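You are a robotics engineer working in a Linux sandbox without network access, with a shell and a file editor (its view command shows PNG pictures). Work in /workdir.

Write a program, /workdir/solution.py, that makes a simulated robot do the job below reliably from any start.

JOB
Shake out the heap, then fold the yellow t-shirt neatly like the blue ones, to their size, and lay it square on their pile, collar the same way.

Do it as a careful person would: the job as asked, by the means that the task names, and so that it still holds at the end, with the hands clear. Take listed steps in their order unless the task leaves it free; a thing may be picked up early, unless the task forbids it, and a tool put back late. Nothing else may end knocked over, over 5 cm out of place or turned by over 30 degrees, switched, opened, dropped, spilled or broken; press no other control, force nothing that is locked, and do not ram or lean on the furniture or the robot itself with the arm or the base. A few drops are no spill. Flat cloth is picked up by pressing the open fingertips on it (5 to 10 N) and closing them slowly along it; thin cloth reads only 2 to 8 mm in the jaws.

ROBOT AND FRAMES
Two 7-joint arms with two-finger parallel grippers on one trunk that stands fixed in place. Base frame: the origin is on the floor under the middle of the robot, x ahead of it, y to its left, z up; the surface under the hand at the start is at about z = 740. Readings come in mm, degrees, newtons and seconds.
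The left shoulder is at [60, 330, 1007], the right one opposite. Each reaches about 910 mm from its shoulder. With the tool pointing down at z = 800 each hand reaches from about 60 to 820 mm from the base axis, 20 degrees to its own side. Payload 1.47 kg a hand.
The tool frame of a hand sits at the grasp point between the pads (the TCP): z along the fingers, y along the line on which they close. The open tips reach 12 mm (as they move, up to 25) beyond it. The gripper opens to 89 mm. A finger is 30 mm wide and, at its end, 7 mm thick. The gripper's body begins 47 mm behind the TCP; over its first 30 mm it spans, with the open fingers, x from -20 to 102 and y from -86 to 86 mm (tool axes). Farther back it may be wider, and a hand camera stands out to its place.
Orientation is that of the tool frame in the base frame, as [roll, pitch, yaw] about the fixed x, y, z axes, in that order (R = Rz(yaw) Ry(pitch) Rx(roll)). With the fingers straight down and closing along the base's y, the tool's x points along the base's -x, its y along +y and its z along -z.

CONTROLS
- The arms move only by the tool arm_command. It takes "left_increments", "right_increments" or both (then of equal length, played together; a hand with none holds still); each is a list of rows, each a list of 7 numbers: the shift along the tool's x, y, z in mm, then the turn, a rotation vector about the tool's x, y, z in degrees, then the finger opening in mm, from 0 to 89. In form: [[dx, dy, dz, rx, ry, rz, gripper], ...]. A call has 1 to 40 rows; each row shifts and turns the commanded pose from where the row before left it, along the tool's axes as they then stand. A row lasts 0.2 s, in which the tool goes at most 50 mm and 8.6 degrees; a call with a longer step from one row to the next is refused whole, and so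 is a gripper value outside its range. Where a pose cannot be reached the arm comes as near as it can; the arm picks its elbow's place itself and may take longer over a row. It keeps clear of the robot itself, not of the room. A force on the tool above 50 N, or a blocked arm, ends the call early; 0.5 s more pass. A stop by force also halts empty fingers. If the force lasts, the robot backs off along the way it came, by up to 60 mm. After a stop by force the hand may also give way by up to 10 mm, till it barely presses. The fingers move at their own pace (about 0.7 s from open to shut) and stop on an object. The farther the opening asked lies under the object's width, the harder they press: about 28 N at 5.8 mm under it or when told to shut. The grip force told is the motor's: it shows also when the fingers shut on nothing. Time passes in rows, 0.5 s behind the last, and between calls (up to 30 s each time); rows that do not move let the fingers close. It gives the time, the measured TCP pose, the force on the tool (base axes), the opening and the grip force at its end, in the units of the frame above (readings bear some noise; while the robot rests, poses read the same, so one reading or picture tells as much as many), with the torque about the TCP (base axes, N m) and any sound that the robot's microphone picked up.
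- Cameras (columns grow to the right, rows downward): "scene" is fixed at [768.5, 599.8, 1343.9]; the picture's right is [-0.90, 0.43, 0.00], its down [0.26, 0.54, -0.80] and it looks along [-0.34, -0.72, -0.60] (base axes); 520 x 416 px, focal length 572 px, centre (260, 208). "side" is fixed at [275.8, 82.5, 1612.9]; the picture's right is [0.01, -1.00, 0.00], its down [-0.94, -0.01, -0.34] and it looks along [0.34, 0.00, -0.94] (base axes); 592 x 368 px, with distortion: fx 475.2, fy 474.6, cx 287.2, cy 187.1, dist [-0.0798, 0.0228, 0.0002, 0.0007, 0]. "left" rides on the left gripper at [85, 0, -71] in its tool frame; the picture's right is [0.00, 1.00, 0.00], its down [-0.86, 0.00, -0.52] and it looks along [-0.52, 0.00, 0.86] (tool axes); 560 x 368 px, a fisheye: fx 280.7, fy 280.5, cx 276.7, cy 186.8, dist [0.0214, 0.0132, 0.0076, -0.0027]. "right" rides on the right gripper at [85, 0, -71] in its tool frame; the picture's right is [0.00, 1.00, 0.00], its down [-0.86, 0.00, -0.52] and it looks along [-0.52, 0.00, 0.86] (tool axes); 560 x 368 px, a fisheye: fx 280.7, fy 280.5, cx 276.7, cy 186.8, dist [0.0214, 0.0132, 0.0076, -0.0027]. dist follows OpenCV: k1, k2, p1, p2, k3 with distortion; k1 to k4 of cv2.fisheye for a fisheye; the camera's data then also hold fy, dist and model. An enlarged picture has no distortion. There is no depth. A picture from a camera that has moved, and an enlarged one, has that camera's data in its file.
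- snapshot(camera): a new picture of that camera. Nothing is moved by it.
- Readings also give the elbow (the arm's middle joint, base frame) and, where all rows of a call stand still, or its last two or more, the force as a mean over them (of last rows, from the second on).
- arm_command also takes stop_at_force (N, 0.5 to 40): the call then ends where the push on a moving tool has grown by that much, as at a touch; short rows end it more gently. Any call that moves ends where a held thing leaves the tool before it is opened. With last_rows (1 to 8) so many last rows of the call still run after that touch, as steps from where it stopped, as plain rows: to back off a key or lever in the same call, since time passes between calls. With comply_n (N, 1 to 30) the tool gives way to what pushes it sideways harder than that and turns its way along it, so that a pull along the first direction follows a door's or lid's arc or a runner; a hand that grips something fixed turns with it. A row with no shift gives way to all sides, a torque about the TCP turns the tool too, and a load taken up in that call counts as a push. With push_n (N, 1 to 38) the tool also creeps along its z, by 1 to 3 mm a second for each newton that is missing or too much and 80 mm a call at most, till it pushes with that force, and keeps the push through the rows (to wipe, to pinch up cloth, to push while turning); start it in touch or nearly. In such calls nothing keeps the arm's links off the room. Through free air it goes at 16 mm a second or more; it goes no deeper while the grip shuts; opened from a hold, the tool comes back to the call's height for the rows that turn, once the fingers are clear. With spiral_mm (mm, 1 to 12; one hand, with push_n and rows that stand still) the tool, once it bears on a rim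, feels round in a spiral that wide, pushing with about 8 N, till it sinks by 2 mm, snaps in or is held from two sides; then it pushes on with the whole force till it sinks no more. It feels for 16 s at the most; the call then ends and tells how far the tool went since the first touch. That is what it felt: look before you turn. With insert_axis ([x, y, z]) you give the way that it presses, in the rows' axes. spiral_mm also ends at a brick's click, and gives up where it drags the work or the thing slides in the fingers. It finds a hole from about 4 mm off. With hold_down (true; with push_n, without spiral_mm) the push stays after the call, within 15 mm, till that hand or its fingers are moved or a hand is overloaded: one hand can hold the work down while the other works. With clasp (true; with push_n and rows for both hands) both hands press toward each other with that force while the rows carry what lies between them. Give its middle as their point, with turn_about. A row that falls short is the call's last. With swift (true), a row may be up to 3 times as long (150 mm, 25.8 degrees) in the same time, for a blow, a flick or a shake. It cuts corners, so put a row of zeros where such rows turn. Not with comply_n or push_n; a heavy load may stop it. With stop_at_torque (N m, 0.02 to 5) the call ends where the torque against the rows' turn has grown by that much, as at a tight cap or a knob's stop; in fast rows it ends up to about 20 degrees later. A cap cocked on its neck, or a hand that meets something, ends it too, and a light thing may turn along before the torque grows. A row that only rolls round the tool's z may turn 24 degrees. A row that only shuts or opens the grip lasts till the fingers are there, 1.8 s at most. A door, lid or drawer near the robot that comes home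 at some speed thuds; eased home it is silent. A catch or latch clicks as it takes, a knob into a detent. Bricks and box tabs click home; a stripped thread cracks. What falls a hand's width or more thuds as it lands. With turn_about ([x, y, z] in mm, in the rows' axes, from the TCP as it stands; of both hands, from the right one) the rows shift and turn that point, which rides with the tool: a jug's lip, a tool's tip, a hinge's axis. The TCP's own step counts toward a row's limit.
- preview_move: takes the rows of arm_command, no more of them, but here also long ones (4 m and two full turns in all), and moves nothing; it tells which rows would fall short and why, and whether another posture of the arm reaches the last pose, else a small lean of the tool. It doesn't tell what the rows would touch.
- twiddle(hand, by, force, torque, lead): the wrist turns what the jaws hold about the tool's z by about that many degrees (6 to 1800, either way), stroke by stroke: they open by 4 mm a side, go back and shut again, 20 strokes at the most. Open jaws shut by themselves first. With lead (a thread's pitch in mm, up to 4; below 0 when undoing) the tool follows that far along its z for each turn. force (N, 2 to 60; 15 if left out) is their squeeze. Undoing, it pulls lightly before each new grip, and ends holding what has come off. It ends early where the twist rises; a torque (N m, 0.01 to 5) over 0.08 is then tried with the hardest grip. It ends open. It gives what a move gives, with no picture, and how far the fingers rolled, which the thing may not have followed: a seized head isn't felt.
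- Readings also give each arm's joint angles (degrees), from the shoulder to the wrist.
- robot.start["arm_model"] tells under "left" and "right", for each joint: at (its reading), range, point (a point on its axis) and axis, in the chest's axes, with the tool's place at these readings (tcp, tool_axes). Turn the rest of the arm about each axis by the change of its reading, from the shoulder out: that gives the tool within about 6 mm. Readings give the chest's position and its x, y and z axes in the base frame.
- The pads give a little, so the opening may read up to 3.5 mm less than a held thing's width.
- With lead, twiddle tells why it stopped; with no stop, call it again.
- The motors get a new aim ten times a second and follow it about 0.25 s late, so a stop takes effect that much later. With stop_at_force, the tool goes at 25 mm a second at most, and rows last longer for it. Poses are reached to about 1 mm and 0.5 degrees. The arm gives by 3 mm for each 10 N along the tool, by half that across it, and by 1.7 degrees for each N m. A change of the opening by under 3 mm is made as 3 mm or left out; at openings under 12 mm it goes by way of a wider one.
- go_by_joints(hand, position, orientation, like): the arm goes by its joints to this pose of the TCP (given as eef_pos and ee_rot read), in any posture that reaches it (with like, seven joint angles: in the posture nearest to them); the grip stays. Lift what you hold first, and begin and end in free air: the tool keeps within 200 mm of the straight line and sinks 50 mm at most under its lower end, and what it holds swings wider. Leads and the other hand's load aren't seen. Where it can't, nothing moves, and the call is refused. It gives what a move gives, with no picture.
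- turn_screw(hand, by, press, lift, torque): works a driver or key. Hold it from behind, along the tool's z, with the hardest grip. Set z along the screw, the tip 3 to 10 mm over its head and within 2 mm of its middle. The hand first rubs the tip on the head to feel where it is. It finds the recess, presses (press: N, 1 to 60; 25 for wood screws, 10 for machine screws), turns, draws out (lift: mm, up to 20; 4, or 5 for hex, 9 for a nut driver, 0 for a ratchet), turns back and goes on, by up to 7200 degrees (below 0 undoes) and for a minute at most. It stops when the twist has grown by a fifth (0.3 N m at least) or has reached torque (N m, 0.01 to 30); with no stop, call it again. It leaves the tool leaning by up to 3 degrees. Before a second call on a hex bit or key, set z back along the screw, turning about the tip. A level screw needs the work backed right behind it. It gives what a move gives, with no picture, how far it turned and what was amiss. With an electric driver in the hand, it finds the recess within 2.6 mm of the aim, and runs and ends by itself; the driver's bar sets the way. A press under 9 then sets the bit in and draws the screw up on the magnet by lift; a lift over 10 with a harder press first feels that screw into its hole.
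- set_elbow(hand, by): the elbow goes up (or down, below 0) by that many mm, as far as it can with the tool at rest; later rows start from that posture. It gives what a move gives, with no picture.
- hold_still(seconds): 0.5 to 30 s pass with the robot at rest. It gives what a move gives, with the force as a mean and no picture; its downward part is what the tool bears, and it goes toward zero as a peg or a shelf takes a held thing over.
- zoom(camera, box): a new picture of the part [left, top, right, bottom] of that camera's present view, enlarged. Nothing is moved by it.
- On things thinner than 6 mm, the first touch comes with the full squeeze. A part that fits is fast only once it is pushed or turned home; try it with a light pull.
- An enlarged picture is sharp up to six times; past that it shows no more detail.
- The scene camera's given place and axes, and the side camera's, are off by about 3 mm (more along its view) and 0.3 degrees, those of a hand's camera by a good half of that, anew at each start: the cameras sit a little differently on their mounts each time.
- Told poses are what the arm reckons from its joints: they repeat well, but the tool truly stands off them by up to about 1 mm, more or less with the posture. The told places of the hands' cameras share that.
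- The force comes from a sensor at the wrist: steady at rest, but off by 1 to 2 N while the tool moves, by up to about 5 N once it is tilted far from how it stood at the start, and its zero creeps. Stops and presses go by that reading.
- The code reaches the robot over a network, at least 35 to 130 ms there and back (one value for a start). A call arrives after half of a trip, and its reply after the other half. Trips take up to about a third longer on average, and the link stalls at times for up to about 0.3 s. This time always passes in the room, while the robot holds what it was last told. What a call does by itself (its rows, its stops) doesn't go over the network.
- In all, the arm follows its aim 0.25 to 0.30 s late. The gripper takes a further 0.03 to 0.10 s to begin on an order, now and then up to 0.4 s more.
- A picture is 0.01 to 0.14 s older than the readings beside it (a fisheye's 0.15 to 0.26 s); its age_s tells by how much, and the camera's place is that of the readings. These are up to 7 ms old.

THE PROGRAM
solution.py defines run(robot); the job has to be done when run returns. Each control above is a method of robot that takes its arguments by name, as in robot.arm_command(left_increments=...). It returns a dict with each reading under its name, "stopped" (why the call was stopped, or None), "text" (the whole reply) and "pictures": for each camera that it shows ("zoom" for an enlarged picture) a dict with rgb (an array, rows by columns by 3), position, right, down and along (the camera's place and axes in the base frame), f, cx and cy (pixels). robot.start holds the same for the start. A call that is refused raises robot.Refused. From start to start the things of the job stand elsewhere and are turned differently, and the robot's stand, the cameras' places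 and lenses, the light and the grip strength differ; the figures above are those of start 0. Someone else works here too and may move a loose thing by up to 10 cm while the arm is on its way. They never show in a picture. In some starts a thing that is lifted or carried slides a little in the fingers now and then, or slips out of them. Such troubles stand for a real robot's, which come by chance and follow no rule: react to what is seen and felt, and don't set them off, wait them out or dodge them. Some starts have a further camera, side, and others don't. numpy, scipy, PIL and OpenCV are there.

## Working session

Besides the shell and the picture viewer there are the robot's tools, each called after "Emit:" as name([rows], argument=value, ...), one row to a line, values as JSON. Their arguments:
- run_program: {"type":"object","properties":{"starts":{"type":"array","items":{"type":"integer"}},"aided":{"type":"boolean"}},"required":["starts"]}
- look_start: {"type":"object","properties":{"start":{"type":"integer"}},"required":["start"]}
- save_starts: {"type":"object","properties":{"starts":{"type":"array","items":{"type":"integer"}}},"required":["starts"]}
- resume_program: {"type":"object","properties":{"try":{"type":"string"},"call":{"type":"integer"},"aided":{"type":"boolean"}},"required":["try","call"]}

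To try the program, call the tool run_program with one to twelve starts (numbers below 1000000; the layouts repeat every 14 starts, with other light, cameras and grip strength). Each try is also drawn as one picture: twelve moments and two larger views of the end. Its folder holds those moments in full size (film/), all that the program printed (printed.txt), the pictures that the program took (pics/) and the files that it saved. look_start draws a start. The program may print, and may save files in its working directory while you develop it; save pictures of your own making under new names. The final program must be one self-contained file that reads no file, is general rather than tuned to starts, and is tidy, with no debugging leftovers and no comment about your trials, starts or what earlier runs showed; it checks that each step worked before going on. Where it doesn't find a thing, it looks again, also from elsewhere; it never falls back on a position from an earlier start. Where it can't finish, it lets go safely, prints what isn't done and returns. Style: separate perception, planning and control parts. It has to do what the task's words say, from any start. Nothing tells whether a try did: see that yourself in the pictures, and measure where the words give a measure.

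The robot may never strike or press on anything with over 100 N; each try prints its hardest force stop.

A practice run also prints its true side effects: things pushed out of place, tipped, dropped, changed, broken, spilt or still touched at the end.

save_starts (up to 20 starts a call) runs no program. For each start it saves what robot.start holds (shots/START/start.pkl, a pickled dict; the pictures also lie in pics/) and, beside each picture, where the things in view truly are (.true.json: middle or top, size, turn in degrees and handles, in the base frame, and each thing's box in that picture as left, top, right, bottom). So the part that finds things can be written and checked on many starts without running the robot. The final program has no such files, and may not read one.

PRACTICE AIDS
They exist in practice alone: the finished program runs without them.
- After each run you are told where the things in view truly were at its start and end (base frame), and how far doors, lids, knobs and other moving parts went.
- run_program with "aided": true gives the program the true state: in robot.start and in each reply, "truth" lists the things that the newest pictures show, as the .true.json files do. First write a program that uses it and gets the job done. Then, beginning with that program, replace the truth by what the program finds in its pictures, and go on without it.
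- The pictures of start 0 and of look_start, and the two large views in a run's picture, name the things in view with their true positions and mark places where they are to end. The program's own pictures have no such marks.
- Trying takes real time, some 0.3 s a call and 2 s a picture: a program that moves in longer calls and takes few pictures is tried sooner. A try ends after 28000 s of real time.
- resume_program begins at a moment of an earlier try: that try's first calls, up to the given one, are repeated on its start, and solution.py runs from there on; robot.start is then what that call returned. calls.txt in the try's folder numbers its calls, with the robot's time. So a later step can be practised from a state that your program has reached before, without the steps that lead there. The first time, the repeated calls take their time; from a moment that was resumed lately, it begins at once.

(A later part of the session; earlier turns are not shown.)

```bash
cd /workdir; cat src/c_plan.py
```

```text
# ---------------------------------------------------------------------------------------------
# Planning: the arms' geometry
# ---------------------------------------------------------------------------------------------

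# yaw: where the tool's x (the camera's side) points; lean: the fingers' tilt from straight down, as a level vector
Pose = namedtuple("Pose", "position yaw lean grip")
UPPER_ARM, FOREARM, WRIST_OFFSET, HAND_LENGTH = 297.0, 352.0, 76.0, 246.0
NEAREST, REACH = 170.0, 628.0  # from the shoulder to the wrist, with the elbow neither shut nor straight
HAND_BALLS = np.array([[0, 0, 0, 28], [0, 32, -60, 40], [0, -32, -60, 40], [85, 0, -71, 32], [45, 0, -105, 38],
                       [0, 0, -120, 52], [0, 0, -185, 52], [0, 0, -250, 58]], float)


def fingers(lean):
    angle = np.radians(np.hypot(*lean))
    return np.append(np.sin(angle) * unit(lean), -np.cos(angle))


def finger_length(opening):
    """How far the fingertips reach beyond the TCP."""
    return np.interp(opening, (0, 40, 50, 64, OPEN), (TIP, 23.6, 22, 19.5, 12))


def orientation(yaw, lean):
    c, s = toward(yaw)
    return cv2.Rodrigues(np.radians([lean[1], -lean[0], 0.0]))[0] @ np.array([[c, s, 0], [s, -c, 0], [0, 0, -1]])


def bearing(hand, position):
    return heading(np.asarray(position[:2]) - SHOULDER[hand][:2])


def easy_yaw(hand, position, yaw):
    """Among yaw and its repeats, the one nearest to the middle of the wrist's range."""
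    middle = bearing(hand, position)
    return middle + wrap(yaw - middle)


def wrist(hand, pose):
    """The wrist's place, from the shoulder."""
    along = fingers(pose.lean)
    flange = pose.position - HAND_LENGTH * along - SHOULDER[hand]
    return flange - WRIST_OFFSET * unit(flange - (flange @ along) * along)


def strain(hand, pose):
    """Zero for a comfortable pose; grows as the arm has to stretch or to fold up, or the wrist to twist."""
    span, twist = np.linalg.norm(wrist(hand, pose)), abs(pose.yaw - bearing(hand, pose.position))
    return 8 * max(0, span - REACH) + 2 * max(0, NEAREST - span) + max(0, twist - 115) + 6 * max(0, twist - 145)


def balls(hand, pose, forearm=None):
    """Balls (x, y, z, radius) that cover the hand and the forearm; if that isn't given, the elbow points up."""
    centres = pose.position + HAND_BALLS[:, :3] @ orientation(pose.yaw, pose.lean).T
    if forearm is None:
        joint = wrist(hand, pose)
        line, length = unit(joint), min(np.linalg.norm(joint), UPPER_ARM + FOREARM)
        along = (UPPER_ARM ** 2 - FOREARM ** 2 + length ** 2) / (2 * length)
        elbow = along * line + np.sqrt(max(UPPER_ARM ** 2 - along ** 2, 0)) * unit([0, 0, 1] - line[2] * line)
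        forearm = SHOULDER[hand] + [joint, elbow]
    return np.column_stack([np.vstack([centres, np.linspace(*forearm, 5)]), np.r_[HAND_BALLS[:, 3], 62, 64, 66, 68, 70]])


def clearance(one, other):
    """The least gap between two arms' balls, over the moments (last axis but two) of a move."""
    one, other = one[..., :, None, :], other[..., None, :, :]
    return (np.linalg.norm(one[..., :3] - other[..., :3], axis=-1) - one[..., 3] - other[..., 3]).min(axis=(-1, -2, -3))


def between(a, b, step=48.0, turn=8.3):
    """How many steps it takes from one pose to another."""
    swing = 1.12 * np.hypot(b.yaw - a.yaw, np.linalg.norm(b.lean - a.lean))
    return int(np.ceil(max(1, np.linalg.norm(b.position - a.position) / step, swing / turn)))


def steps(a, b, count):
    return [Pose(*(p + share * (q - p) for p, q in zip(a, b)))._replace(grip=b.grip)
            for share in np.arange(1, count + 1) / count]


class Chain:
    """An arm's joints. Along a path they turn as little as they can, so the posture can be foreseen."""

    def __init__(self, start, hand):
        model, chest = start["arm_model"][hand], np.array(start["chest axes"], float)
        self.hand, self.at = hand, np.array(model["at"], float)
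        self.points = start["chest position"] + np.array(model["point"]) @ chest
        self.axes = np.array([unit(axis) for axis in np.array(model["axis"]) @ chest])
        self.tcp = start["chest position"] + np.array(model["tcp"]) @ chest
        self.tool = (np.array(model["tool_axes"]) @ chest).T
        self.limits = np.array(model["range"], float).T
        self.limits[0, [3, 5]] = 26, 4  # neither a straight elbow nor a straight wrist

    def forward(self, angles):
        turn, shift, points, axes = np.eye(3), np.zeros(3), [], []
        for point, axis, angle in zip(self.points, self.axes, np.radians(angles - self.at)):
            points.append(turn @ point + shift)
            axes.append(turn @ axis)
            turn = turn @ cv2.Rodrigues(axis * angle)[0]
            shift = points[-1] - turn @ point
        return turn @ self.tcp + shift, turn @ self.tool, np.array(points), np.array(axes)

    def follow(self, angles, pose):
        """The joint angles at a pose near the present one, and the joints' places."""
        for _ in range(3):
            tcp, tool, points, axes = self.forward(angles)
            error = np.r_[pose.position - tcp, 200 * cv2.Rodrigues(orientation(pose.yaw, pose.lean) @ tool.T)[0].ravel()]
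            jacobian = np.vstack([np.cross(axes, tcp - points).T, 200 * axes.T])
            angles = angles + np.degrees(jacobian.T @ np.linalg.solve(jacobian @ jacobian.T + 400 * np.eye(6), error))
        return angles, points

    def foresee(self, angles, pose, goals):
        """(the least room in degrees that the joints keep, the balls at each goal) along a route."""
        room, shapes = np.inf, []
        for goal in goals:
            for pose in steps(pose, goal, between(pose, goal, 70.0, 20.0)):
                angles, points = self.follow(angles, pose)
                room = min(room, np.min(angles - self.limits[0]), np.min(self.limits[1] - angles))
            shapes.append(balls(self.hand, goal, points[[5, 3]]))
        return room, np.array(shapes)


def easy_posture(hand, pose):
    """Joint angles with the elbow up, from which the arm can reach out in any direction."""
    return [30.0, 5.0, -15.0, 90.0, 0.0, 80.0, float(SIDE[hand] * (pose.yaw - bearing(hand, pose.position)))]


def reaching(hand, tip, yaw, lean=(0.0, 0.0), grip=0.0):
    """The pose with the fingertips there, leaning as much farther from the shoulder as reaching takes."""
    outward, tried = toward(bearing(hand, tip)), []
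    for extra in range(0, 75, 3):
        tilt = lean + extra * outward
        tried.append(Pose(tip - TIP * fingers(tilt), yaw, tilt, grip))
        if np.linalg.norm(wrist(hand, tried[-1])) <= REACH:
            return tried[-1]
    return min(tried, key=lambda pose: np.linalg.norm(wrist(hand, pose)))


def standing(hand, point, height, yaw, opening, least_tilt=0):
    """The pose with both open fingertips at this height, leaning about their closing line as far as reaching takes."""
    camera_up = toward(yaw) @ toward(bearing(hand, point)) > 0
    for tilt in range(least_tilt, 46 if camera_up else 21, 2):
        lean = (tilt if camera_up else -tilt) * toward(yaw)
        tip = above(point, height + FINGER_WIDTH / 2 * np.sin(np.radians(tilt)))
        pose = Pose(tip - finger_length(opening) * fingers(lean), yaw, lean, opening)
        if np.linalg.norm(wrist(hand, pose)) <= REACH:
            break
    return pose


def raised(pose, height):
    return pose._replace(position=pose.position + [0, 0, height])


def looking(hand, camera, yaw):
    """The pose in which the hand's camera, at that place, has a clear view of what lies under it."""
    lean = 17 * toward(yaw)
    axes = orientation(yaw, lean)
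    return reaching(hand, camera + axes @ ([0, 0, TIP] - HAND_BALLS[3, :3]), yaw, lean, OPEN)


def parked(hand):
    return reaching(hand, np.array([330.0, 480 * SIDE[hand], 1100]), -40.0 * SIDE[hand], grip=OPEN)


# ---------------------------------------------------------------------------------------------
# Planning: pinches and the ways that the hands go with them
# ---------------------------------------------------------------------------------------------

# The fingers meet at `point`. With sweep 1 the finger that `closing` points to stays put, and the other comes to it.
# A slant (degrees) raises that finger, for thick cloth.
Grasp = namedtuple("Grasp", "point closing opening sweep thickness cost slant", defaults=[0.0])
# hover, touch, shut: the poses of the pinch; route: the poses that follow it
Plan = namedtuple("Plan", "cost grasp hover touch shut route")


def tip_grasps(tip):
    return [Grasp(tip.point + 22 * tip.inward, across(tip.inward), 64.0, 0.0, 6.0, 0.0)]


def edge_grasps(edge, inward, depth):
    """Pinches that sweep an edge, with all its layers, against the finger that stands on the cloth."""
    return [Grasp(edge + depth * inward, toward(heading(inward) + angle), depth + 12, 1.0, 3.0,
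                  0.5 * abs(angle) + 0.03 * angle ** 2) for angle in (0, 15, -15, 30, -30, 50, -50)]


def ridge_grasps(point, outward, thickness):
    """Pinches that raise a ridge through the point, and leave the cloth on its inner side in place."""
    return [Grasp(point - 20 * outward, toward(heading(-outward) + angle), 40.0, 1.0, thickness, 0.1 * angle ** 2)
            for angle in (0, 12, -12, 24, -24)]


def fold_grasps(packet):
    """Pinches that scoop up the middle of a folded shirt's fold."""
    up = packet.frame.up
    return [Grasp(packet.end(-1) + 30 * up, up, 42.0, 1.0, 4.0, slant, slant) for slant in range(12, 40, 3)]


def closing_shift(grasp):
    """How the hand moves while its fingers close, so that the lower fingertip stays on the table."""
    drop = max(0.0, grasp.opening / 2 * np.sin(np.radians(grasp.slant)) - grasp.thickness / 2)
    return np.append(grasp.sweep * grasp.opening / 2 * grasp.closing, -drop)


def pinch_plans(hand, grasps):
    """The ways for one hand to make one of these pinches."""
    for grasp in grasps:
        for side in (90, -90):
            yaw = easy_yaw(hand, grasp.point, heading(grasp.closing) + side)
            for tilt in (0, 10, -10, 20, -20, 30, 40):
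                lean = tilt * toward(yaw) + grasp.slant * grasp.closing
                corner = FINGER_WIDTH / 2 * np.sin(np.radians(tilt))
                tip = above(grasp.point + 0.6 * corner * toward(yaw), grasp.thickness + abs(corner))
                shut = Pose(tip - TIP * fingers(lean), yaw, lean, 0.0)
                start = tip - closing_shift(grasp)
                touch = Pose(start - (finger_length(grasp.opening) + 2) * fingers(lean), yaw, lean, grasp.opening)
                hover = touch._replace(position=touch.position - 60 * fingers(lean))
                cost = grasp.cost + 0.4 * abs(tilt) + 0.015 * tilt ** 2 + max(strain(hand, pose) for pose in (hover, touch, shut))
                yield Plan(cost, grasp, hover, touch, shut, [])


def with_routes(hand, grasps, routes, keep=40):
    """Pinch plans, cheapest first, each completed by the (cost, poses) that routes(hand, plan) offers."""
    plans = sorted(pinch_plans(hand, grasps), key=lambda plan: plan.cost)[:keep]
    plans = [plan._replace(cost=plan.cost + cost + max((strain(hand, pose) for pose in poses), default=0), route=poses)
             for plan in plans if plan.cost < plans[0].cost + 120 for cost, poses in routes(hand, plan)]
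    return sorted(plans, key=lambda plan: plan.cost)


def poses_of(plan):
    return [plan.hover, plan.touch, plan.shut, *plan.route]


def best_plans(options, foresee, margin=15.0):
    """(cost, {hand: plan}) for the cheapest plans that the joints can follow and that keep the arms apart."""
    costs = [np.array([plan.cost for plan in plans]) for plans in options.values()]
    shapes = [np.array([[balls(hand, pose) for pose in poses_of(plan)] for plan in plans], np.float32)
              for hand, plans in options.items()]
    crowding, checked = {}, set()
    while True:
        totals = costs[0] if len(costs) == 1 else costs[0][:, None] + costs[1]
        for row, extra in crowding.items():
            totals[row] += extra
        best = np.unravel_index(np.argmin(totals), totals.shape)
        if len(best) == 2 and best[0] not in crowding:
            crowding[best[0]] = 4 * np.maximum(0, margin - clearance(shapes[0][best[0]], shapes[1]))
        elif len(checked) > 60 or checked >= set(enumerate(best)):
            return float(totals[best]), {hand: options[hand][k] for hand, k in zip(options, best)}
        else:
            for (which, k), hand in zip(enumerate(best), options):
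                if (which, k) not in checked:
                    checked.add((which, k))
                    room, shapes[which][k] = foresee(hand, poses_of(options[hand][k]))
                    costs[which][k] += min(400, 10 * max(0, 14 - room))
                    crowding.pop(best[0], None)


def one_handed(hand, grasps, routes, foresee):
    return best_plans({hand: with_routes(hand, grasps, routes)}, foresee)[1]


def two_handed(one, other, routes, foresee):
    """The best plans for taking both sets of grasps, whichever hand takes which.

    routes(left's point, right's point) gives the function that offers the ways on from there.
    """
    results = []
    for left, right in ((one, other), (other, one)):
        if left[0].point[1] > right[0].point[1] - 130:
            ways = routes(left[0].point, right[0].point)
            options = {"left": with_routes("left", left, ways), "right": with_routes("right", right, ways)}
            results.append(best_plans(options, foresee))
    D.log("costs", [r[0] for r in results])  # dbg
    return min(results, key=lambda result: result[0])[1]


def letting_go(hand, pose, away):
    """Poses that open the fingers and draw them off the cloth in the direction `away`."""
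    tip = pose.position + TIP * fingers(pose.lean)
    return [pose._replace(grip=RELEASE),
            reaching(hand, tip + np.append(30 * away, 16), pose.yaw, pose.lean, RELEASE),
            reaching(hand, tip + np.append(38 * away, 80), pose.yaw, pose.lean / 2, RELEASE)]


def side_tuck(beyond):
    """(outward, height, share of the lean) that lift a fold line till its flap hangs free, and lay it on the flap."""
    return [(-52, 68, 0.0), (-138, 150, 0.0), (-85, 80, 0.6), (beyond / 2 - 35, 34, 0.9), (beyond, 14, 1.0)]


def half_tuck():
    """The same for the lower half, which stays on the table so that its flaps cannot spring open."""
    top = X["half"]
    return [(-47, 63, 0.0), (-0.9 * top, top, 0.0), (-46, top - 10, 0.3), (25, top - 48, 0.6), (70, 49, 0.9), (90, 22, 1.0)]


def tuck_routes(outward, stations, tension):
    """Routes along a tuck's stations, on which each hand draws outward along the fold by `tension`."""
    def for_points(left, right):
        def routes(hand, plan):
            apart = SIDE[hand] * unit(left - right)
            sideways = plan.shut.lean - (plan.shut.lean @ outward) * outward
            for tilt, dodge in ((32, 0), (32, 16), (20, 0), (20, 16), (8, 0), (8, 16), (0, 0)):
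                poses = [reaching(hand, above(plan.grasp.point + along * outward + (2 + tension * (1 - share)) * apart, rise),
                                  plan.shut.yaw, sideways - share * (tilt * outward + dodge * apart))
                         for along, rise, share in stations]
                yield 0.7 * (32 + poses[-1].lean @ outward) + 0.3 * dodge, poses + letting_go(hand, poses[-1], outward)
        return routes
    return for_points


def holding(hand, lane, yaw, span, along, height, tilt=0.0):
    """One hand's pose when both hold the cloth stretched across the lane."""
    return reaching(hand, above(lane.world([SIDE[hand] * span / 2, along]), height), yaw, tilt * lane.up)


def fling(hang, end):
    """(along, height, tilt, rows) of a swing that throws hanging cloth out, lands it at its farthest and trails it back."""
    far = end + hang + 41
    return [(far - 275, hang + 60, 8, None), (far, hang + 70, 8, 4), (far - 5, hang + 70, 8, 1), (far - 45, hang - 90, 8, 2),
            (end + 215, 140, 12, 7), (end + 85, 50, 18, 5), (end, 14, min(24, 10 + 0.4 * end), 4)]


def draw_on(hang, end):
    """The same for lowering the cloth before the table's edge and drawing it onto the table."""
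    return [(60, hang + 60, 0, None), (-55, hang + 60, 0, 5), (-55, hang - 70, 0, 4), (60, hang - 170, 0, 5),
            (end - 190, 120, 0, 5), (end - 80, 50, -8, 5), (end, 14, -16, 4)]


def laying(hand, lane, yaw, span, stations):
    poses = [holding(hand, lane, yaw, span, *station[:3]) for station in stations]
    return poses + letting_go(hand, poses[-1], np.sign(stations[-1][0] - stations[-2][0]) * lane.up)


def spread_routes(lane, stations):
    """Routes that lift cloth by two points till it hangs free over the lane, then lay it down."""
    def for_points(left, right):
        span, turn = np.linalg.norm(left - right), wrap(heading(across(lane.up)) - heading(left - right))

        def routes(hand, plan):
            yaw = plan.shut.yaw + turn
            along, height = stations[0][:2]
            halfway = Frame(((left + right) / 2 + lane.world([0, along])) / 2, toward(heading(lane.up) - turn / 2))
            for share in (1.0, 0.5):
                leaning = [(*station[:2], share * station[2]) for station in stations]
                yield 0.3 * abs(turn) + 25 * (1 - share), [
                    reaching(hand, above(plan.grasp.point, 110), plan.shut.yaw, plan.shut.lean),
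                    holding(hand, halfway, yaw - turn / 2, span, 0, height / 2 + 60), *laying(hand, lane, yaw, span, leaning)]
        return routes
    return for_points


def lift_routes(hand, plan):
    return [(0.3 * abs(plan.shut.yaw + 70 * SIDE[hand]), [reaching(hand, above(plan.grasp.point, 150), plan.shut.yaw)])]


# ---------------------------------------------------------------------------------------------
# Planning: the steps of the job
# ---------------------------------------------------------------------------------------------

Pile = namedtuple("Pile", "top board")
STAGE_GAP = 42.0  # room for a finger between the board and the folded shirt behind it
STAGE_REACH = 775.0  # the farthest from its shoulder that a hand presses the folded shirt


def choose_lane(near_edge, right_edge, board):
    """The frame of the strip of table in which the shirt is spread: as nearly ahead as the room allows."""
    room = PATTERN["cuff"][0] + 7
    y = max(right_edge + room, min(0.0, board.corners()[:, 1].min() - room))
    return Frame(np.array([near_edge + 23, y]), np.array([1.0, 0.0]))


def next_hold(match, done, slack):
    """After the holds in `done`: "shake", "shoulders" or "hem", or None if the shirt lies flat, front up."""
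    last = done[-1]
    shoulders = [match.agreement((side * 110, shoulder_line(110)), 40) for side in (1, -1)]
    hem, sides = (min(match.agreement((side * HALF_WIDTH, v), 60, 15 + slack) for side in (1, -1)) for v in (0, 170))
    smooth = hem > 0.4 and sides > 0.8 and match.creased() < 1700 + 200 * slack
    upper = min(shoulders) > 0.8 and match.agreement((0, 410), 75) > 0.7
    D.log("STATE", last, "merit", match.merit, "shoulders", shoulders, "hem", hem, "sides", sides, "collar", match.agreement((0, 410), 75), "creased", match.creased(), "front", match.chart.print_up(match.mask), "up", heading(match.frame.up), match.frame.origin, "area", match.area)  # dbg
    if last == "hem" and smooth and upper and match.chart.print_up(match.mask):
        return None
    if len(done) > 6 and "shake" not in done[-7:]:
        return "shake"
    if last == "shoulders":
        return "hem" if match.area > 95000 else "shake"
    if last == "hem" and match.merit > 0.3:
        return "hem" if smooth and done[-2:] != ["hem", "hem"] else "shoulders"
    if match.area > 55000 and hem >= 0.5 and match.merit > 0.2:
        return "hem"
    return "shoulders" if match.merit > 0.3 and np.mean(shoulders) >= 0.5 else "shake"


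def spread_plan(match, hold, lane, foresee):
    """(plans, stations, the way that the collar will point) for spreading the shirt, held by its shoulders or its hem."""
    frame = match.frame
    if hold == "shoulders":
        depth, inward, collar = 30.0, -frame.up, lane.up
        edges = [match.edge_at((side * 120, shoulder_line(120))) for side in (1, -1)]
        hang = shoulder_line(120) - depth
        stations = draw_on(hang, hang + 25)
    else:
        depth, inward, hang = 24.0, frame.up, LENGTH - 24.0
        edges = [match.nearest(match.hem_corner(side) + 25 * frame.direction((-side, 0))) for side in (1, -1)]
        flung = match.chart.print_up(match.mask) == (frame.up @ lane.up > 0)  # which way brings the front on top
        stations, collar = (fling(hang, depth + 10), lane.up) if flung else (draw_on(hang, hang + 15), -lane.up)
    grasps = [edge_grasps(edge, inward, depth) for edge in edges]
    return two_handed(*grasps, spread_routes(lane, stations), foresee), stations, collar


def side_plan(match, side, at, beyond, foresee):
    """Plans that tuck a side under; the fold runs a little inward toward the hem, which will lie underneath."""
    frame, outward = match.frame, match.frame.direction((side, 0))
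    hem = frame.local(match.nearest(frame.world((side * at, 0))))[1]
    points = frame.world([(side * (at - 3), hem + 22), (side * (at + 3), shoulder_line(at) - 24)])
    grasps = [ridge_grasps(point, outward, 4.0) for point in points]
    return two_handed(*grasps, tuck_routes(outward, side_tuck(beyond), 4.0), foresee)


def half_plan(strip, model, foresee):
    points = strip.world([(side * (model.width / 2 - 22), LENGTH - model.length - 2) for side in (1, -1)])
    grasps = [ridge_grasps(point, -strip.up, 8.0) for point in points]
    return two_handed(*grasps, tuck_routes(-strip.up, half_tuck(), 0.0), foresee)


def stage_of(pile, packet):
    """Where the folded shirt waits to be drawn onto the pile: in line with it, behind its collar's end."""
    frame = pile.top.frame
    return frame.shifted((0, frame.local(pile.board.corners())[:, 1].max() + STAGE_GAP + packet.length / 2))


def pull_needed(hand, board, frames, near_edge):
    """How far the board has to come along its axis, staying on the table, for these frames behind it to be in reach."""
    way, places = -board.frame.up, np.array([frame.origin for frame in frames])
    for pull in range(0, 400, 5):
        distances = np.linalg.norm(places + pull * way - SHOULDER[hand][:2], axis=1)
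        fits = distances[-1] <= STAGE_REACH and distances.max() <= STAGE_REACH + 20 and (places + pull * way)[-1, 0] > near_edge + 120
        cramped = np.linalg.norm(board.end(-1) + pull * way - SHOULDER[hand][:2]) < 315
        if fits or cramped or (board.corners() + pull * way)[:, 0].min() < near_edge + 15:
            return float(pull)
    return 0.0


def shove_poses(hand, board, distance):
    """(hover, set down, pushed, backed off): the sides of the open fingers push a board along its axis."""
    sign = np.sign(distance)
    way, edge = sign * board.frame.up, board.end(-sign)
    camera_ahead = way @ toward(bearing(hand, edge)) > 0
    yaw = easy_yaw(hand, edge, heading(way if camera_ahead else -way))
    lead = 6.0 if camera_ahead else FINGER_WIDTH / 2  # from the fingertips' middle to where they touch
    down, pushed, clear = (standing(hand, edge + along * way, 2.5, yaw, 70.0, 18 * camera_ahead)
                           for along in (-27, abs(distance) - lead, abs(distance) - 27))
    return raised(down, 95), down, pushed, raised(clear, 10)


def way_to_stage(pile, packet):
    """The frames through which the folded shirt is slid round the board; it is first turned where there is room."""
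    frame, stage = pile.top.frame, stage_of(pile, packet)
    u, v = frame.local(packet.frame.origin)
    side, behind = np.sign(u), frame.local(stage.origin)[1]
    beside = (side * frame.local(pile.board.corners())[:, 0]).max() + 14
    if v > behind - 45:
        return [stage]
    room = beside + np.hypot(packet.width, packet.length) / 2
    if abs(packet.frame.turn_to(frame)) > (45 if abs(u) > room else 12):
        return [frame.shifted((side * max(abs(u), room), v))]
    return [frame.shifted((side * (beside + packet.width / 2), behind - 30)), stage]


def slide_poses(hand, start, frames, height, foresee):
    """The poses in which the open fingers, pressed on the middle of a folded shirt, take it through the frames."""
    turns = np.cumsum([a.turn_to(b) for a, b in zip([start, *frames], frames)])
    parts = [(start.origin, 0.0), *zip((frame.origin for frame in frames), turns)]
    parts = [parts[0]] + [(a + share * (b - a), s + share * (t - s)) for (a, s), (b, t) in zip(parts, parts[1:]) for share in (0.5, 1)]

    def cost(poses):
        effort = max(strain(hand, pose) + np.linalg.norm(pose.lean) for pose in poses)
        return effort + 0.1 * max(abs(pose.yaw - bearing(hand, pose.position)) for pose in poses)
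    ways = sorted(([standing(hand, point, height, bearing(hand, start.origin) + twist + turn, 80.0) for point, turn in parts]
                   for twist in range(-140, 141, 10)), key=cost)
    return min(ways[:6], key=lambda poses: cost(poses) + 10 * max(0, 14 - foresee(hand, [raised(poses[0], 70), *poses])[0]))


def staged(pile, packet):
    u, v = stage_of(pile, packet).local(packet.frame.origin)
    return abs(u) < 22 and -10 < v < 25 and abs(packet.frame.turn_to(pile.top.frame)) < 9


def stack_routes(packet, top, height):
    """Routes that draw a folded shirt by its fold over the pile's collar end and lay the fold down at the other."""
    frame, turn = top.frame, packet.frame.turn_to(top.frame)
    end = 12 - packet.length / 2
    stations = [(top.length / 2, X["lift"]), (30, X["lift"]), (end + 45, 30 + X["lift"] / 4), (end, 38), (end, 24)]

    def routes(hand, plan):
        point, yaw = plan.grasp.point, plan.shut.yaw
        for tilt in (20, 10, 0):
            poses = [reaching(hand, above(point, 50), yaw, plan.shut.lean),
                     reaching(hand, above(point - 12 * frame.up, height + 38), yaw + turn, tilt * frame.up)]
            poses += [reaching(hand, above(frame.world((0, v)), height + rise), yaw + turn, tilt * frame.up) for v, rise in stations]
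            yield 20 - tilt, poses + letting_go(hand, poses[-1], -frame.up)
    return routes
```

```bash
cd /workdir; cat src/d_control.py src/e_moves.py
```

```text
# ---------------------------------------------------------------------------------------------
# Control
# ---------------------------------------------------------------------------------------------

class Arms:
    """Moves of both hands, given as poses in the base frame."""

    def __init__(self, robot):
        self.robot = robot
        self.reading = robot.start
        robot.start.update(D.model(robot.start))  # dbg
        self.chains = {hand: Chain(robot.start, hand) for hand in HANDS}
        self.grip = {hand: OPEN for hand in HANDS}
        self.aim = {}  # the poses last asked for, which the readings lag behind
        self.grip = {h: 0.0 if robot.start[h + "_finger_gap"] < 15 else min(OPEN, robot.start[h + "_finger_gap"]) for h in HANDS}  # dbg

    def axes(self, hand):
        return Rotation.from_euler("xyz", self.reading[hand + "_ee_rot"], degrees=True).as_matrix()

    def position(self, hand):
        return np.array(self.reading[hand + "_eef_pos"], float)

    def tip(self, hand):
        return self.position(hand) + TIP * self.axes(hand)[:, 2]

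    def force(self, hand):
        return np.array(self.reading[hand + "_wrist_force"], float)

    def gap(self, hand):
        return self.reading[hand + "_finger_gap"]

    def pose(self, hand):
        if hand in self.aim:
            return self.aim[hand]
        axes, position = self.axes(hand), self.position(hand)
        lean = unit(axes[:2, 2]) * np.degrees(np.arccos(np.clip(-axes[2, 2], -1, 1)))
        yaw = heading((orientation(0, lean) * [1, -1, -1]).T @ axes[:, 0])
        by_wrist = bearing(hand, position) + SIDE[hand] * self.reading[hand + "_joint angles"][6]
        return Pose(position, by_wrist + wrap(yaw - by_wrist), lean, self.grip[hand])

    def foresee(self, hand, goals):
        return self.chains[hand].foresee(np.array(self.reading[hand + "_joint angles"], float), self.pose(hand), goals)

    def path(self, legs, step=48.0, turn=8.3):
        """Both hands' poses, row by row, through the legs; a leg reads {hand: pose}, and may give its "rows"."""
        rows = {hand: [self.pose(hand)] for hand in HANDS}
        for leg in legs:
            ends = {hand: (rows[hand][-1], leg.get(hand, rows[hand][-1])) for hand in HANDS}
            count = max(leg.get("rows") or 1, *(between(*end, step, turn) for end in ends.values()))
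            for hand, end in ends.items():
                rows[hand] += steps(*end, count)
        return rows

    def move(self, legs, step=48.0, turn=8.3, **options):
        """Goes through the legs; raises Setback if a hand is stopped or falls short."""
        rows = {hand: poses for hand, poses in self.path(legs, step, turn).items() if any(hand in leg for leg in legs)}
        increments = {}
        for hand, poses in rows.items():
            axes = [orientation(pose.yaw, pose.lean) for pose in poses]
            increments[hand] = [[*map(float, axes[i].T @ (poses[i + 1].position - poses[i].position)),
                                 *map(float, Rotation.from_matrix(axes[i].T @ axes[i + 1]).as_rotvec(degrees=True)),
                                 float(poses[i + 1].grip)] for i in range(len(poses) - 1)]
        for first in range(0, len(next(iter(increments.values()))), 40):
            part = {hand: increments[hand][first:first + 40] for hand in increments}
            self.reading = self.robot.arm_command(**{hand + "_increments": part[hand] for hand in part}, **options)
            self.grip.update({hand: part[hand][-1][6] for hand in part})
            if self.reading["stopped"]:
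                break
        self.aim = {}
        D.moved(self, rows, options)  # dbg
        miss = max(np.linalg.norm(poses[-1].position - self.position(hand)) for hand, poses in rows.items())
        if self.reading["stopped"] or miss > 22:
            raise Setback(self.reading["stopped"] or "a hand fell short")
        if "push_n" not in options and "out of reach" not in self.reading["text"]:
            self.aim = {hand: poses[-1] for hand, poses in rows.items()}

    def follow(self, routes, rows=(), **options):
        """Moves along {hand: poses}, the hands in step; `rows` gives the least number of rows to each pose."""
        legs = [dict(zip(routes, poses)) for poses in zip(*routes.values())]
        for leg, count in zip(legs, rows):
            leg["rows"] = count
        self.move(legs, **options)

    def travel(self, goals, settle=False):
        """A quick move through free air: both hands at once, or in turn where they would meet."""
        ways = [[goals]]
        for hand in goals:
            rest = {other: pose for other, pose in goals.items() if other != hand}
            ways += [[{hand: goals[hand]}, rest], [{hand: parked(hand)}, rest, {hand: goals[hand]}]]

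        def rank(legs):
            rows = self.path(legs, 110.0, 20.0)
            gap = clearance(*(np.array([balls(hand, pose) for pose in rows[hand][1:]]) for hand in HANDS))
            return len(rows["left"]) + max(0, 25 - gap)
        self.move([leg for leg in min(ways, key=rank) if leg] + [{}] * settle, 110.0, 20.0, swift=True)

    def withdraw(self, goals):
        """Takes empty hands up to these poses, and brings the arms back to an easy posture."""
        waiting = sorted(goals, key=lambda hand: -self.position(hand)[0])
        for hand in waiting * 2:
            goal = goals[hand]
            if hand in waiting:
                turn = Rotation.from_matrix(orientation(goal.yaw, goal.lean)).as_euler("xyz", degrees=True)
                try:
                    self.reading = self.robot.go_by_joints(hand=hand, position=goal.position.tolist(),
                                                           orientation=turn.tolist(), like=easy_posture(hand, goal))
                    self.aim = {}
                    D.moved(self, {hand: [goal]}, {"joints": 1})  # dbg
                    waiting.remove(hand)
                except self.robot.Refused as why:
                    D.log("REFUSED", hand, str(why)[:300])  # dbg
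                    continue
        self.travel(goals, settle=True)

    def feel(self, hand, goal):
        """Goes slowly toward a pose; tells whether the hand touched something on its way."""
        try:
            self.move([{hand: goal}], stop_at_force=5)
        except Setback:
            if not self.reading["stopped"]:
                raise
        return bool(self.reading["stopped"])

    def descend(self, plans):
        """From the plans' hovering poses to their touching poses, the last part slowly."""
        self.follow({hand: [plan.touch._replace(position=plan.touch.position + rise * unit(plan.hover.position - plan.touch.position))
                            for rise in (22, 8, 0)] for hand, plan in plans.items()})

    def pinch(self, plans):
        """Presses the open fingertips on the cloth and closes them along it."""
        self.travel({hand: plan.hover for hand, plan in plans.items()})
        self.descend(plans)
        D.plans(plans)  # dbg
        self.close({hand: plan.grasp for hand, plan in plans.items()})

    def close(self, grasps):
        routes = {}
        for hand, grasp in grasps.items():
            pose = self.pose(hand)
            routes[hand] = [pose._replace(position=pose.position + share * closing_shift(grasp), grip=(1 - share) * grasp.opening)
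                            for share in np.linspace(0, 1, 8)]
        self.follow(routes, push_n=7)
        self.check_hold(grasps)

    def check_hold(self, hands):
        for hand in hands:
            if self.gap(hand) < 0.8:
                raise Setback(f"the {hand} hand holds no cloth")

    def gripper_parts(self, hand):
        """Corner points of boxes round the fingers and the palm, which hide part of the hand's picture."""
        half = self.gap(hand) / 2
        boxes = [((-18, 18), (s * (half - 3), s * (half + 16)), (-40, 27 - half / 3.6)) for s in (1, -1)]
        boxes += [((-20, 20), (s * (half - 12), s * 95), (-70, -22)) for s in (1, -1)]
        boxes += [((-25, 25), (-70, 70), (-75, -48))]
        return [self.position(hand) + np.array(np.meshgrid(*box)).reshape(3, -1).T @ self.axes(hand).T for box in boxes]

    def view(self, hand):
        return View(self.robot.snapshot(camera=hand)["pictures"][hand], self.gripper_parts(hand))

    def survey(self, y):
        """A chart of the table from both hands' cameras, held to either side of y."""
        self.withdraw({hand: looking(hand, above((565, y + 133 * SIDE[hand]), 550), -70.0 * SIDE[hand]) for hand in HANDS})
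        return Chart([self.view(hand) for hand in HANDS])

    def look_down(self, hand, place, height=430.0):
        yaw = bearing(hand, place)
        self.withdraw({hand: looking(hand, above(place + 20 * toward(yaw), height), yaw)})
        view = self.view(hand)
        D.zoom(self, hand, view, place)  # dbg
        return view


# ---------------------------------------------------------------------------------------------
# Control: the handling of cloth
# ---------------------------------------------------------------------------------------------

def pinch_tip(arms, hand, chart, mask, away_from, sharpness):
    """Pinches a sharp corner of the cloth that lies far from a place; returns the hand, which is chosen if None."""
    found = tips(chart, mask) if mask is not None else []
    if not found:
        raise Setback("no corner of the shirt shows")
    tip = max(found, key=lambda tip: np.linalg.norm(tip.point - away_from) - sharpness * tip.bluntness)
    D.chart(chart, "tip", [t.point for t in found], [[tip.point, tip.point + 40 * tip.inward]], mask)  # dbg
    if hand is None:
        hand = "left" if tip.point[1] > away_from[1] else "right"
        arms.travel({OTHER[hand]: parked(OTHER[hand])})
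    plan = one_handed(hand, tip_grasps(tip), lift_routes, arms.foresee)[hand]
    arms.pinch({hand: plan._replace(hover=raised(plan.hover, 50))})
    return hand


def hand_over(arms, hand, lane):
    """Lets the cloth hang from this hand, trails it over the lane, and pinches its tail with the other."""
    side, tip, yaw = SIDE[hand], arms.tip(hand), arms.pose(hand).yaw
    top = above(lane.world([-side * 260, 115]), 485)
    arms.follow({hand: [reaching(hand, tip + [0, 0, 150], yaw),
                        reaching(hand, above((tip + top)[:2] / 2, 455), -70.0 * side),
                        reaching(hand, top, -70.0 * side),
                        reaching(hand, above(lane.world([side * 270, 120]), 85), -70.0 * side)]})
    arms.check_hold([hand])
    other = OTHER[hand]
    arms.withdraw({other: looking(other, above(lane.world([-side * 130, 125]), 490), 80.0 * side)})
    chart = Chart([arms.view(other)])
    return pinch_tip(arms, other, chart, chart.shirt(), arms.position(hand)[:2], 150)


def stretch(arms, lane, yaws, station, span, step, most, force):
    """Draws the hands apart till the cloth between them is just taut; returns their span."""
    def tension(span):
        arms.move([{hand: holding(hand, lane, yaws[hand], span, *station[:3]) for hand in HANDS}])
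        arms.check_hold(HANDS)
        return (arms.force("right") - arms.force("left"))[:2] @ across(lane.up) / 2
    slack, gain = tension(span), 0.0
    while span < most and gain < force:
        span += step if gain < force / 3 else step / 2
        gain = tension(span) - slack
    D.log("stretched", span, gain, slack)  # dbg
    return span - min(30, 9 * max(0, gain - force))


def shake(arms, lane):
    swings = [{hand: arms.pose(hand)._replace(position=arms.pose(hand).position + np.append(along * lane.up, rise)) for hand in HANDS}
              for along, rise in ((22, -10), (-55, 25), (60, -25), (-55, 25), (22, -10), (0, 0))]
    arms.move(swings + [{"rows": 2}], 148.0, 25.0, swift=True)
    arms.check_hold(HANDS)


def lay(arms, routes, stations):
    """From the first station on: swings the cloth down onto the table and lets it go."""
    rows = [station[3] for station in stations[1:]]
    arms.follow({hand: routes[hand][1:-3] for hand in HANDS}, rows, step=148.0, turn=25.0, swift=True)
    arms.check_hold(HANDS)
    arms.follow({hand: routes[hand][-3:] for hand in HANDS})


def shake_out(arms, lane, chart, mask):
    """Works along the cloth to two of its far corners, shakes it by them and throws it out on the lane."""
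    first = pinch_tip(arms, None, chart, mask, chart.xy[mask].mean(axis=0), 250)
    second = hand_over(arms, first, lane)
    arms.move([{first: arms.pose(first)._replace(grip=OPEN)}])
    arms.travel({first: parked(first)})
    hand_over(arms, second, lane)
    line = arms.tip("left") - arms.tip("right")
    yaws = {hand: arms.pose(hand).yaw + wrap(heading(across(lane.up)) - heading(line)) for hand in HANDS}
    stations = fling(325, 70)
    arms.move([{hand: reaching(hand, arms.tip(hand) + [0, 0, 140], arms.pose(hand).yaw) for hand in HANDS}])
    span = stretch(arms, lane, yaws, stations[0], np.linalg.norm(line) - 30, 50, 640, 1.5)
    routes = {hand: laying(hand, lane, yaws[hand], span, stations) for hand in HANDS}
    arms.follow({hand: routes[hand][:1] for hand in HANDS})
    shake(arms, lane)
    lay(arms, routes, stations)


def spread(arms, lane, plans, stations, force):
    """Lifts the shirt by one of its ends, draws that end taut and lays the shirt down flat."""
    arms.pinch(plans)
    arms.follow({hand: plans[hand].route[:3] for hand in HANDS})
    yaws = {hand: plans[hand].route[2].yaw for hand in HANDS}
    span = np.linalg.norm(plans["left"].grasp.point - plans["right"].grasp.point)
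    wider = stretch(arms, lane, yaws, stations[0], span - 5, 22, span + 45, force) - span
    routes = {hand: [pose._replace(position=pose.position + np.append(SIDE[hand] * wider / 2 * across(lane.up), 0))
                     for pose in plans[hand].route[2:]] for hand in HANDS}
    arms.follow({hand: routes[hand][:1] for hand in HANDS})
    lay(arms, routes, stations)


def tuck(arms, plans):
    arms.pinch(plans)
    for part in (slice(0, 2), slice(2, -3), slice(-3, None)):
        arms.check_hold(plans)
        arms.follow({hand: plans[hand].route[part] for hand in HANDS}, step=30.0)


def slide(arms, hand, poses):
    """Presses the open fingers on what lies under the first pose, and takes it along through the others."""
    arms.travel({hand: raised(poses[0], 70)})
    arms.follow({hand: [raised(poses[0], rise) for rise in (24, 9, 1)]})
    arms.move([{hand: arms.pose(hand), "rows": 4}], push_n=6)
    sunk = arms.position(hand)[2] - poses[0].position[2]
    arms.follow({hand: [raised(pose, sunk) for pose in poses[1:]]}, step=25.0, turn=6.0, push_n=6)
    arms.move([{hand: raised(arms.pose(hand), 80)}])


def shove(arms, hand, hover, down, pushed, clear):
    arms.travel({hand: hover}, settle=True)
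    if arms.feel(hand, down):
        arms.move([{hand: hover}])
        return
    arms.move([{hand: raised(down, 0)._replace(position=down.position + 24 * unit(pushed.position - down.position)), "rows": 3},
               {hand: pushed}], step=14.0)
    arms.follow({hand: [clear, raised(clear, 110)]})


def fetch(arms, hand, place, lane):
    """Picks the shirt up by its middle, at whatever height it lies, and heaps it on the lane."""
    yaw, opening = bearing(hand, place), 70.0
    down = standing(hand, place, 0.0, yaw, opening)
    arms.travel({hand: raised(down, 150)}, settle=True)
    arms.feel(hand, down)
    arms.close({hand: Grasp(place, across(toward(yaw)), opening, 0.0, 0.0, 0.0)})
    goal = lane.world([0, 200])
    arms.follow({hand: [reaching(hand, above(point, height), yaw) for point, height in ((place, 430), (goal, 430), (goal, 90))]})
    arms.check_hold([hand])
    arms.move([{hand: arms.pose(hand)._replace(grip=OPEN), "rows": 3}, {hand: raised(arms.pose(hand), 150)._replace(grip=OPEN)}])


def let_go(arms, lane):
    """Lowers over the lane whatever still hangs in the hands, opens them and lifts them clear."""
    for _ in range(2):
        try:
            poses = {hand: arms.pose(hand) for hand in HANDS}
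            high = [hand for hand in HANDS if arms.grip[hand] == 0 and arms.tip(hand)[2] > TABLE_Z + 200]
            if high:
                middle = np.mean([arms.tip(hand)[:2] for hand in high], axis=0)
                places = {hand: arms.tip(hand)[:2] - middle + lane.world([0, 220]) for hand in high}
                for height in (max(arms.tip(hand)[2] for hand in high) - TABLE_Z, 110):
                    arms.move([{hand: reaching(hand, above(places[hand], height), poses[hand].yaw) for hand in high}])
        except Setback:
            continue
        break
    opened = {hand: arms.pose(hand)._replace(grip=max(40.0, arms.grip[hand])) for hand in HANDS}
    try:
        arms.move([{**opened, "rows": 3},
                   {hand: raised(pose, max(0, TABLE_Z + 180 - pose.position[2])) for hand, pose in opened.items()}])
    except Setback as trouble:
        print(f"the hands did not come clear: {trouble}")
```

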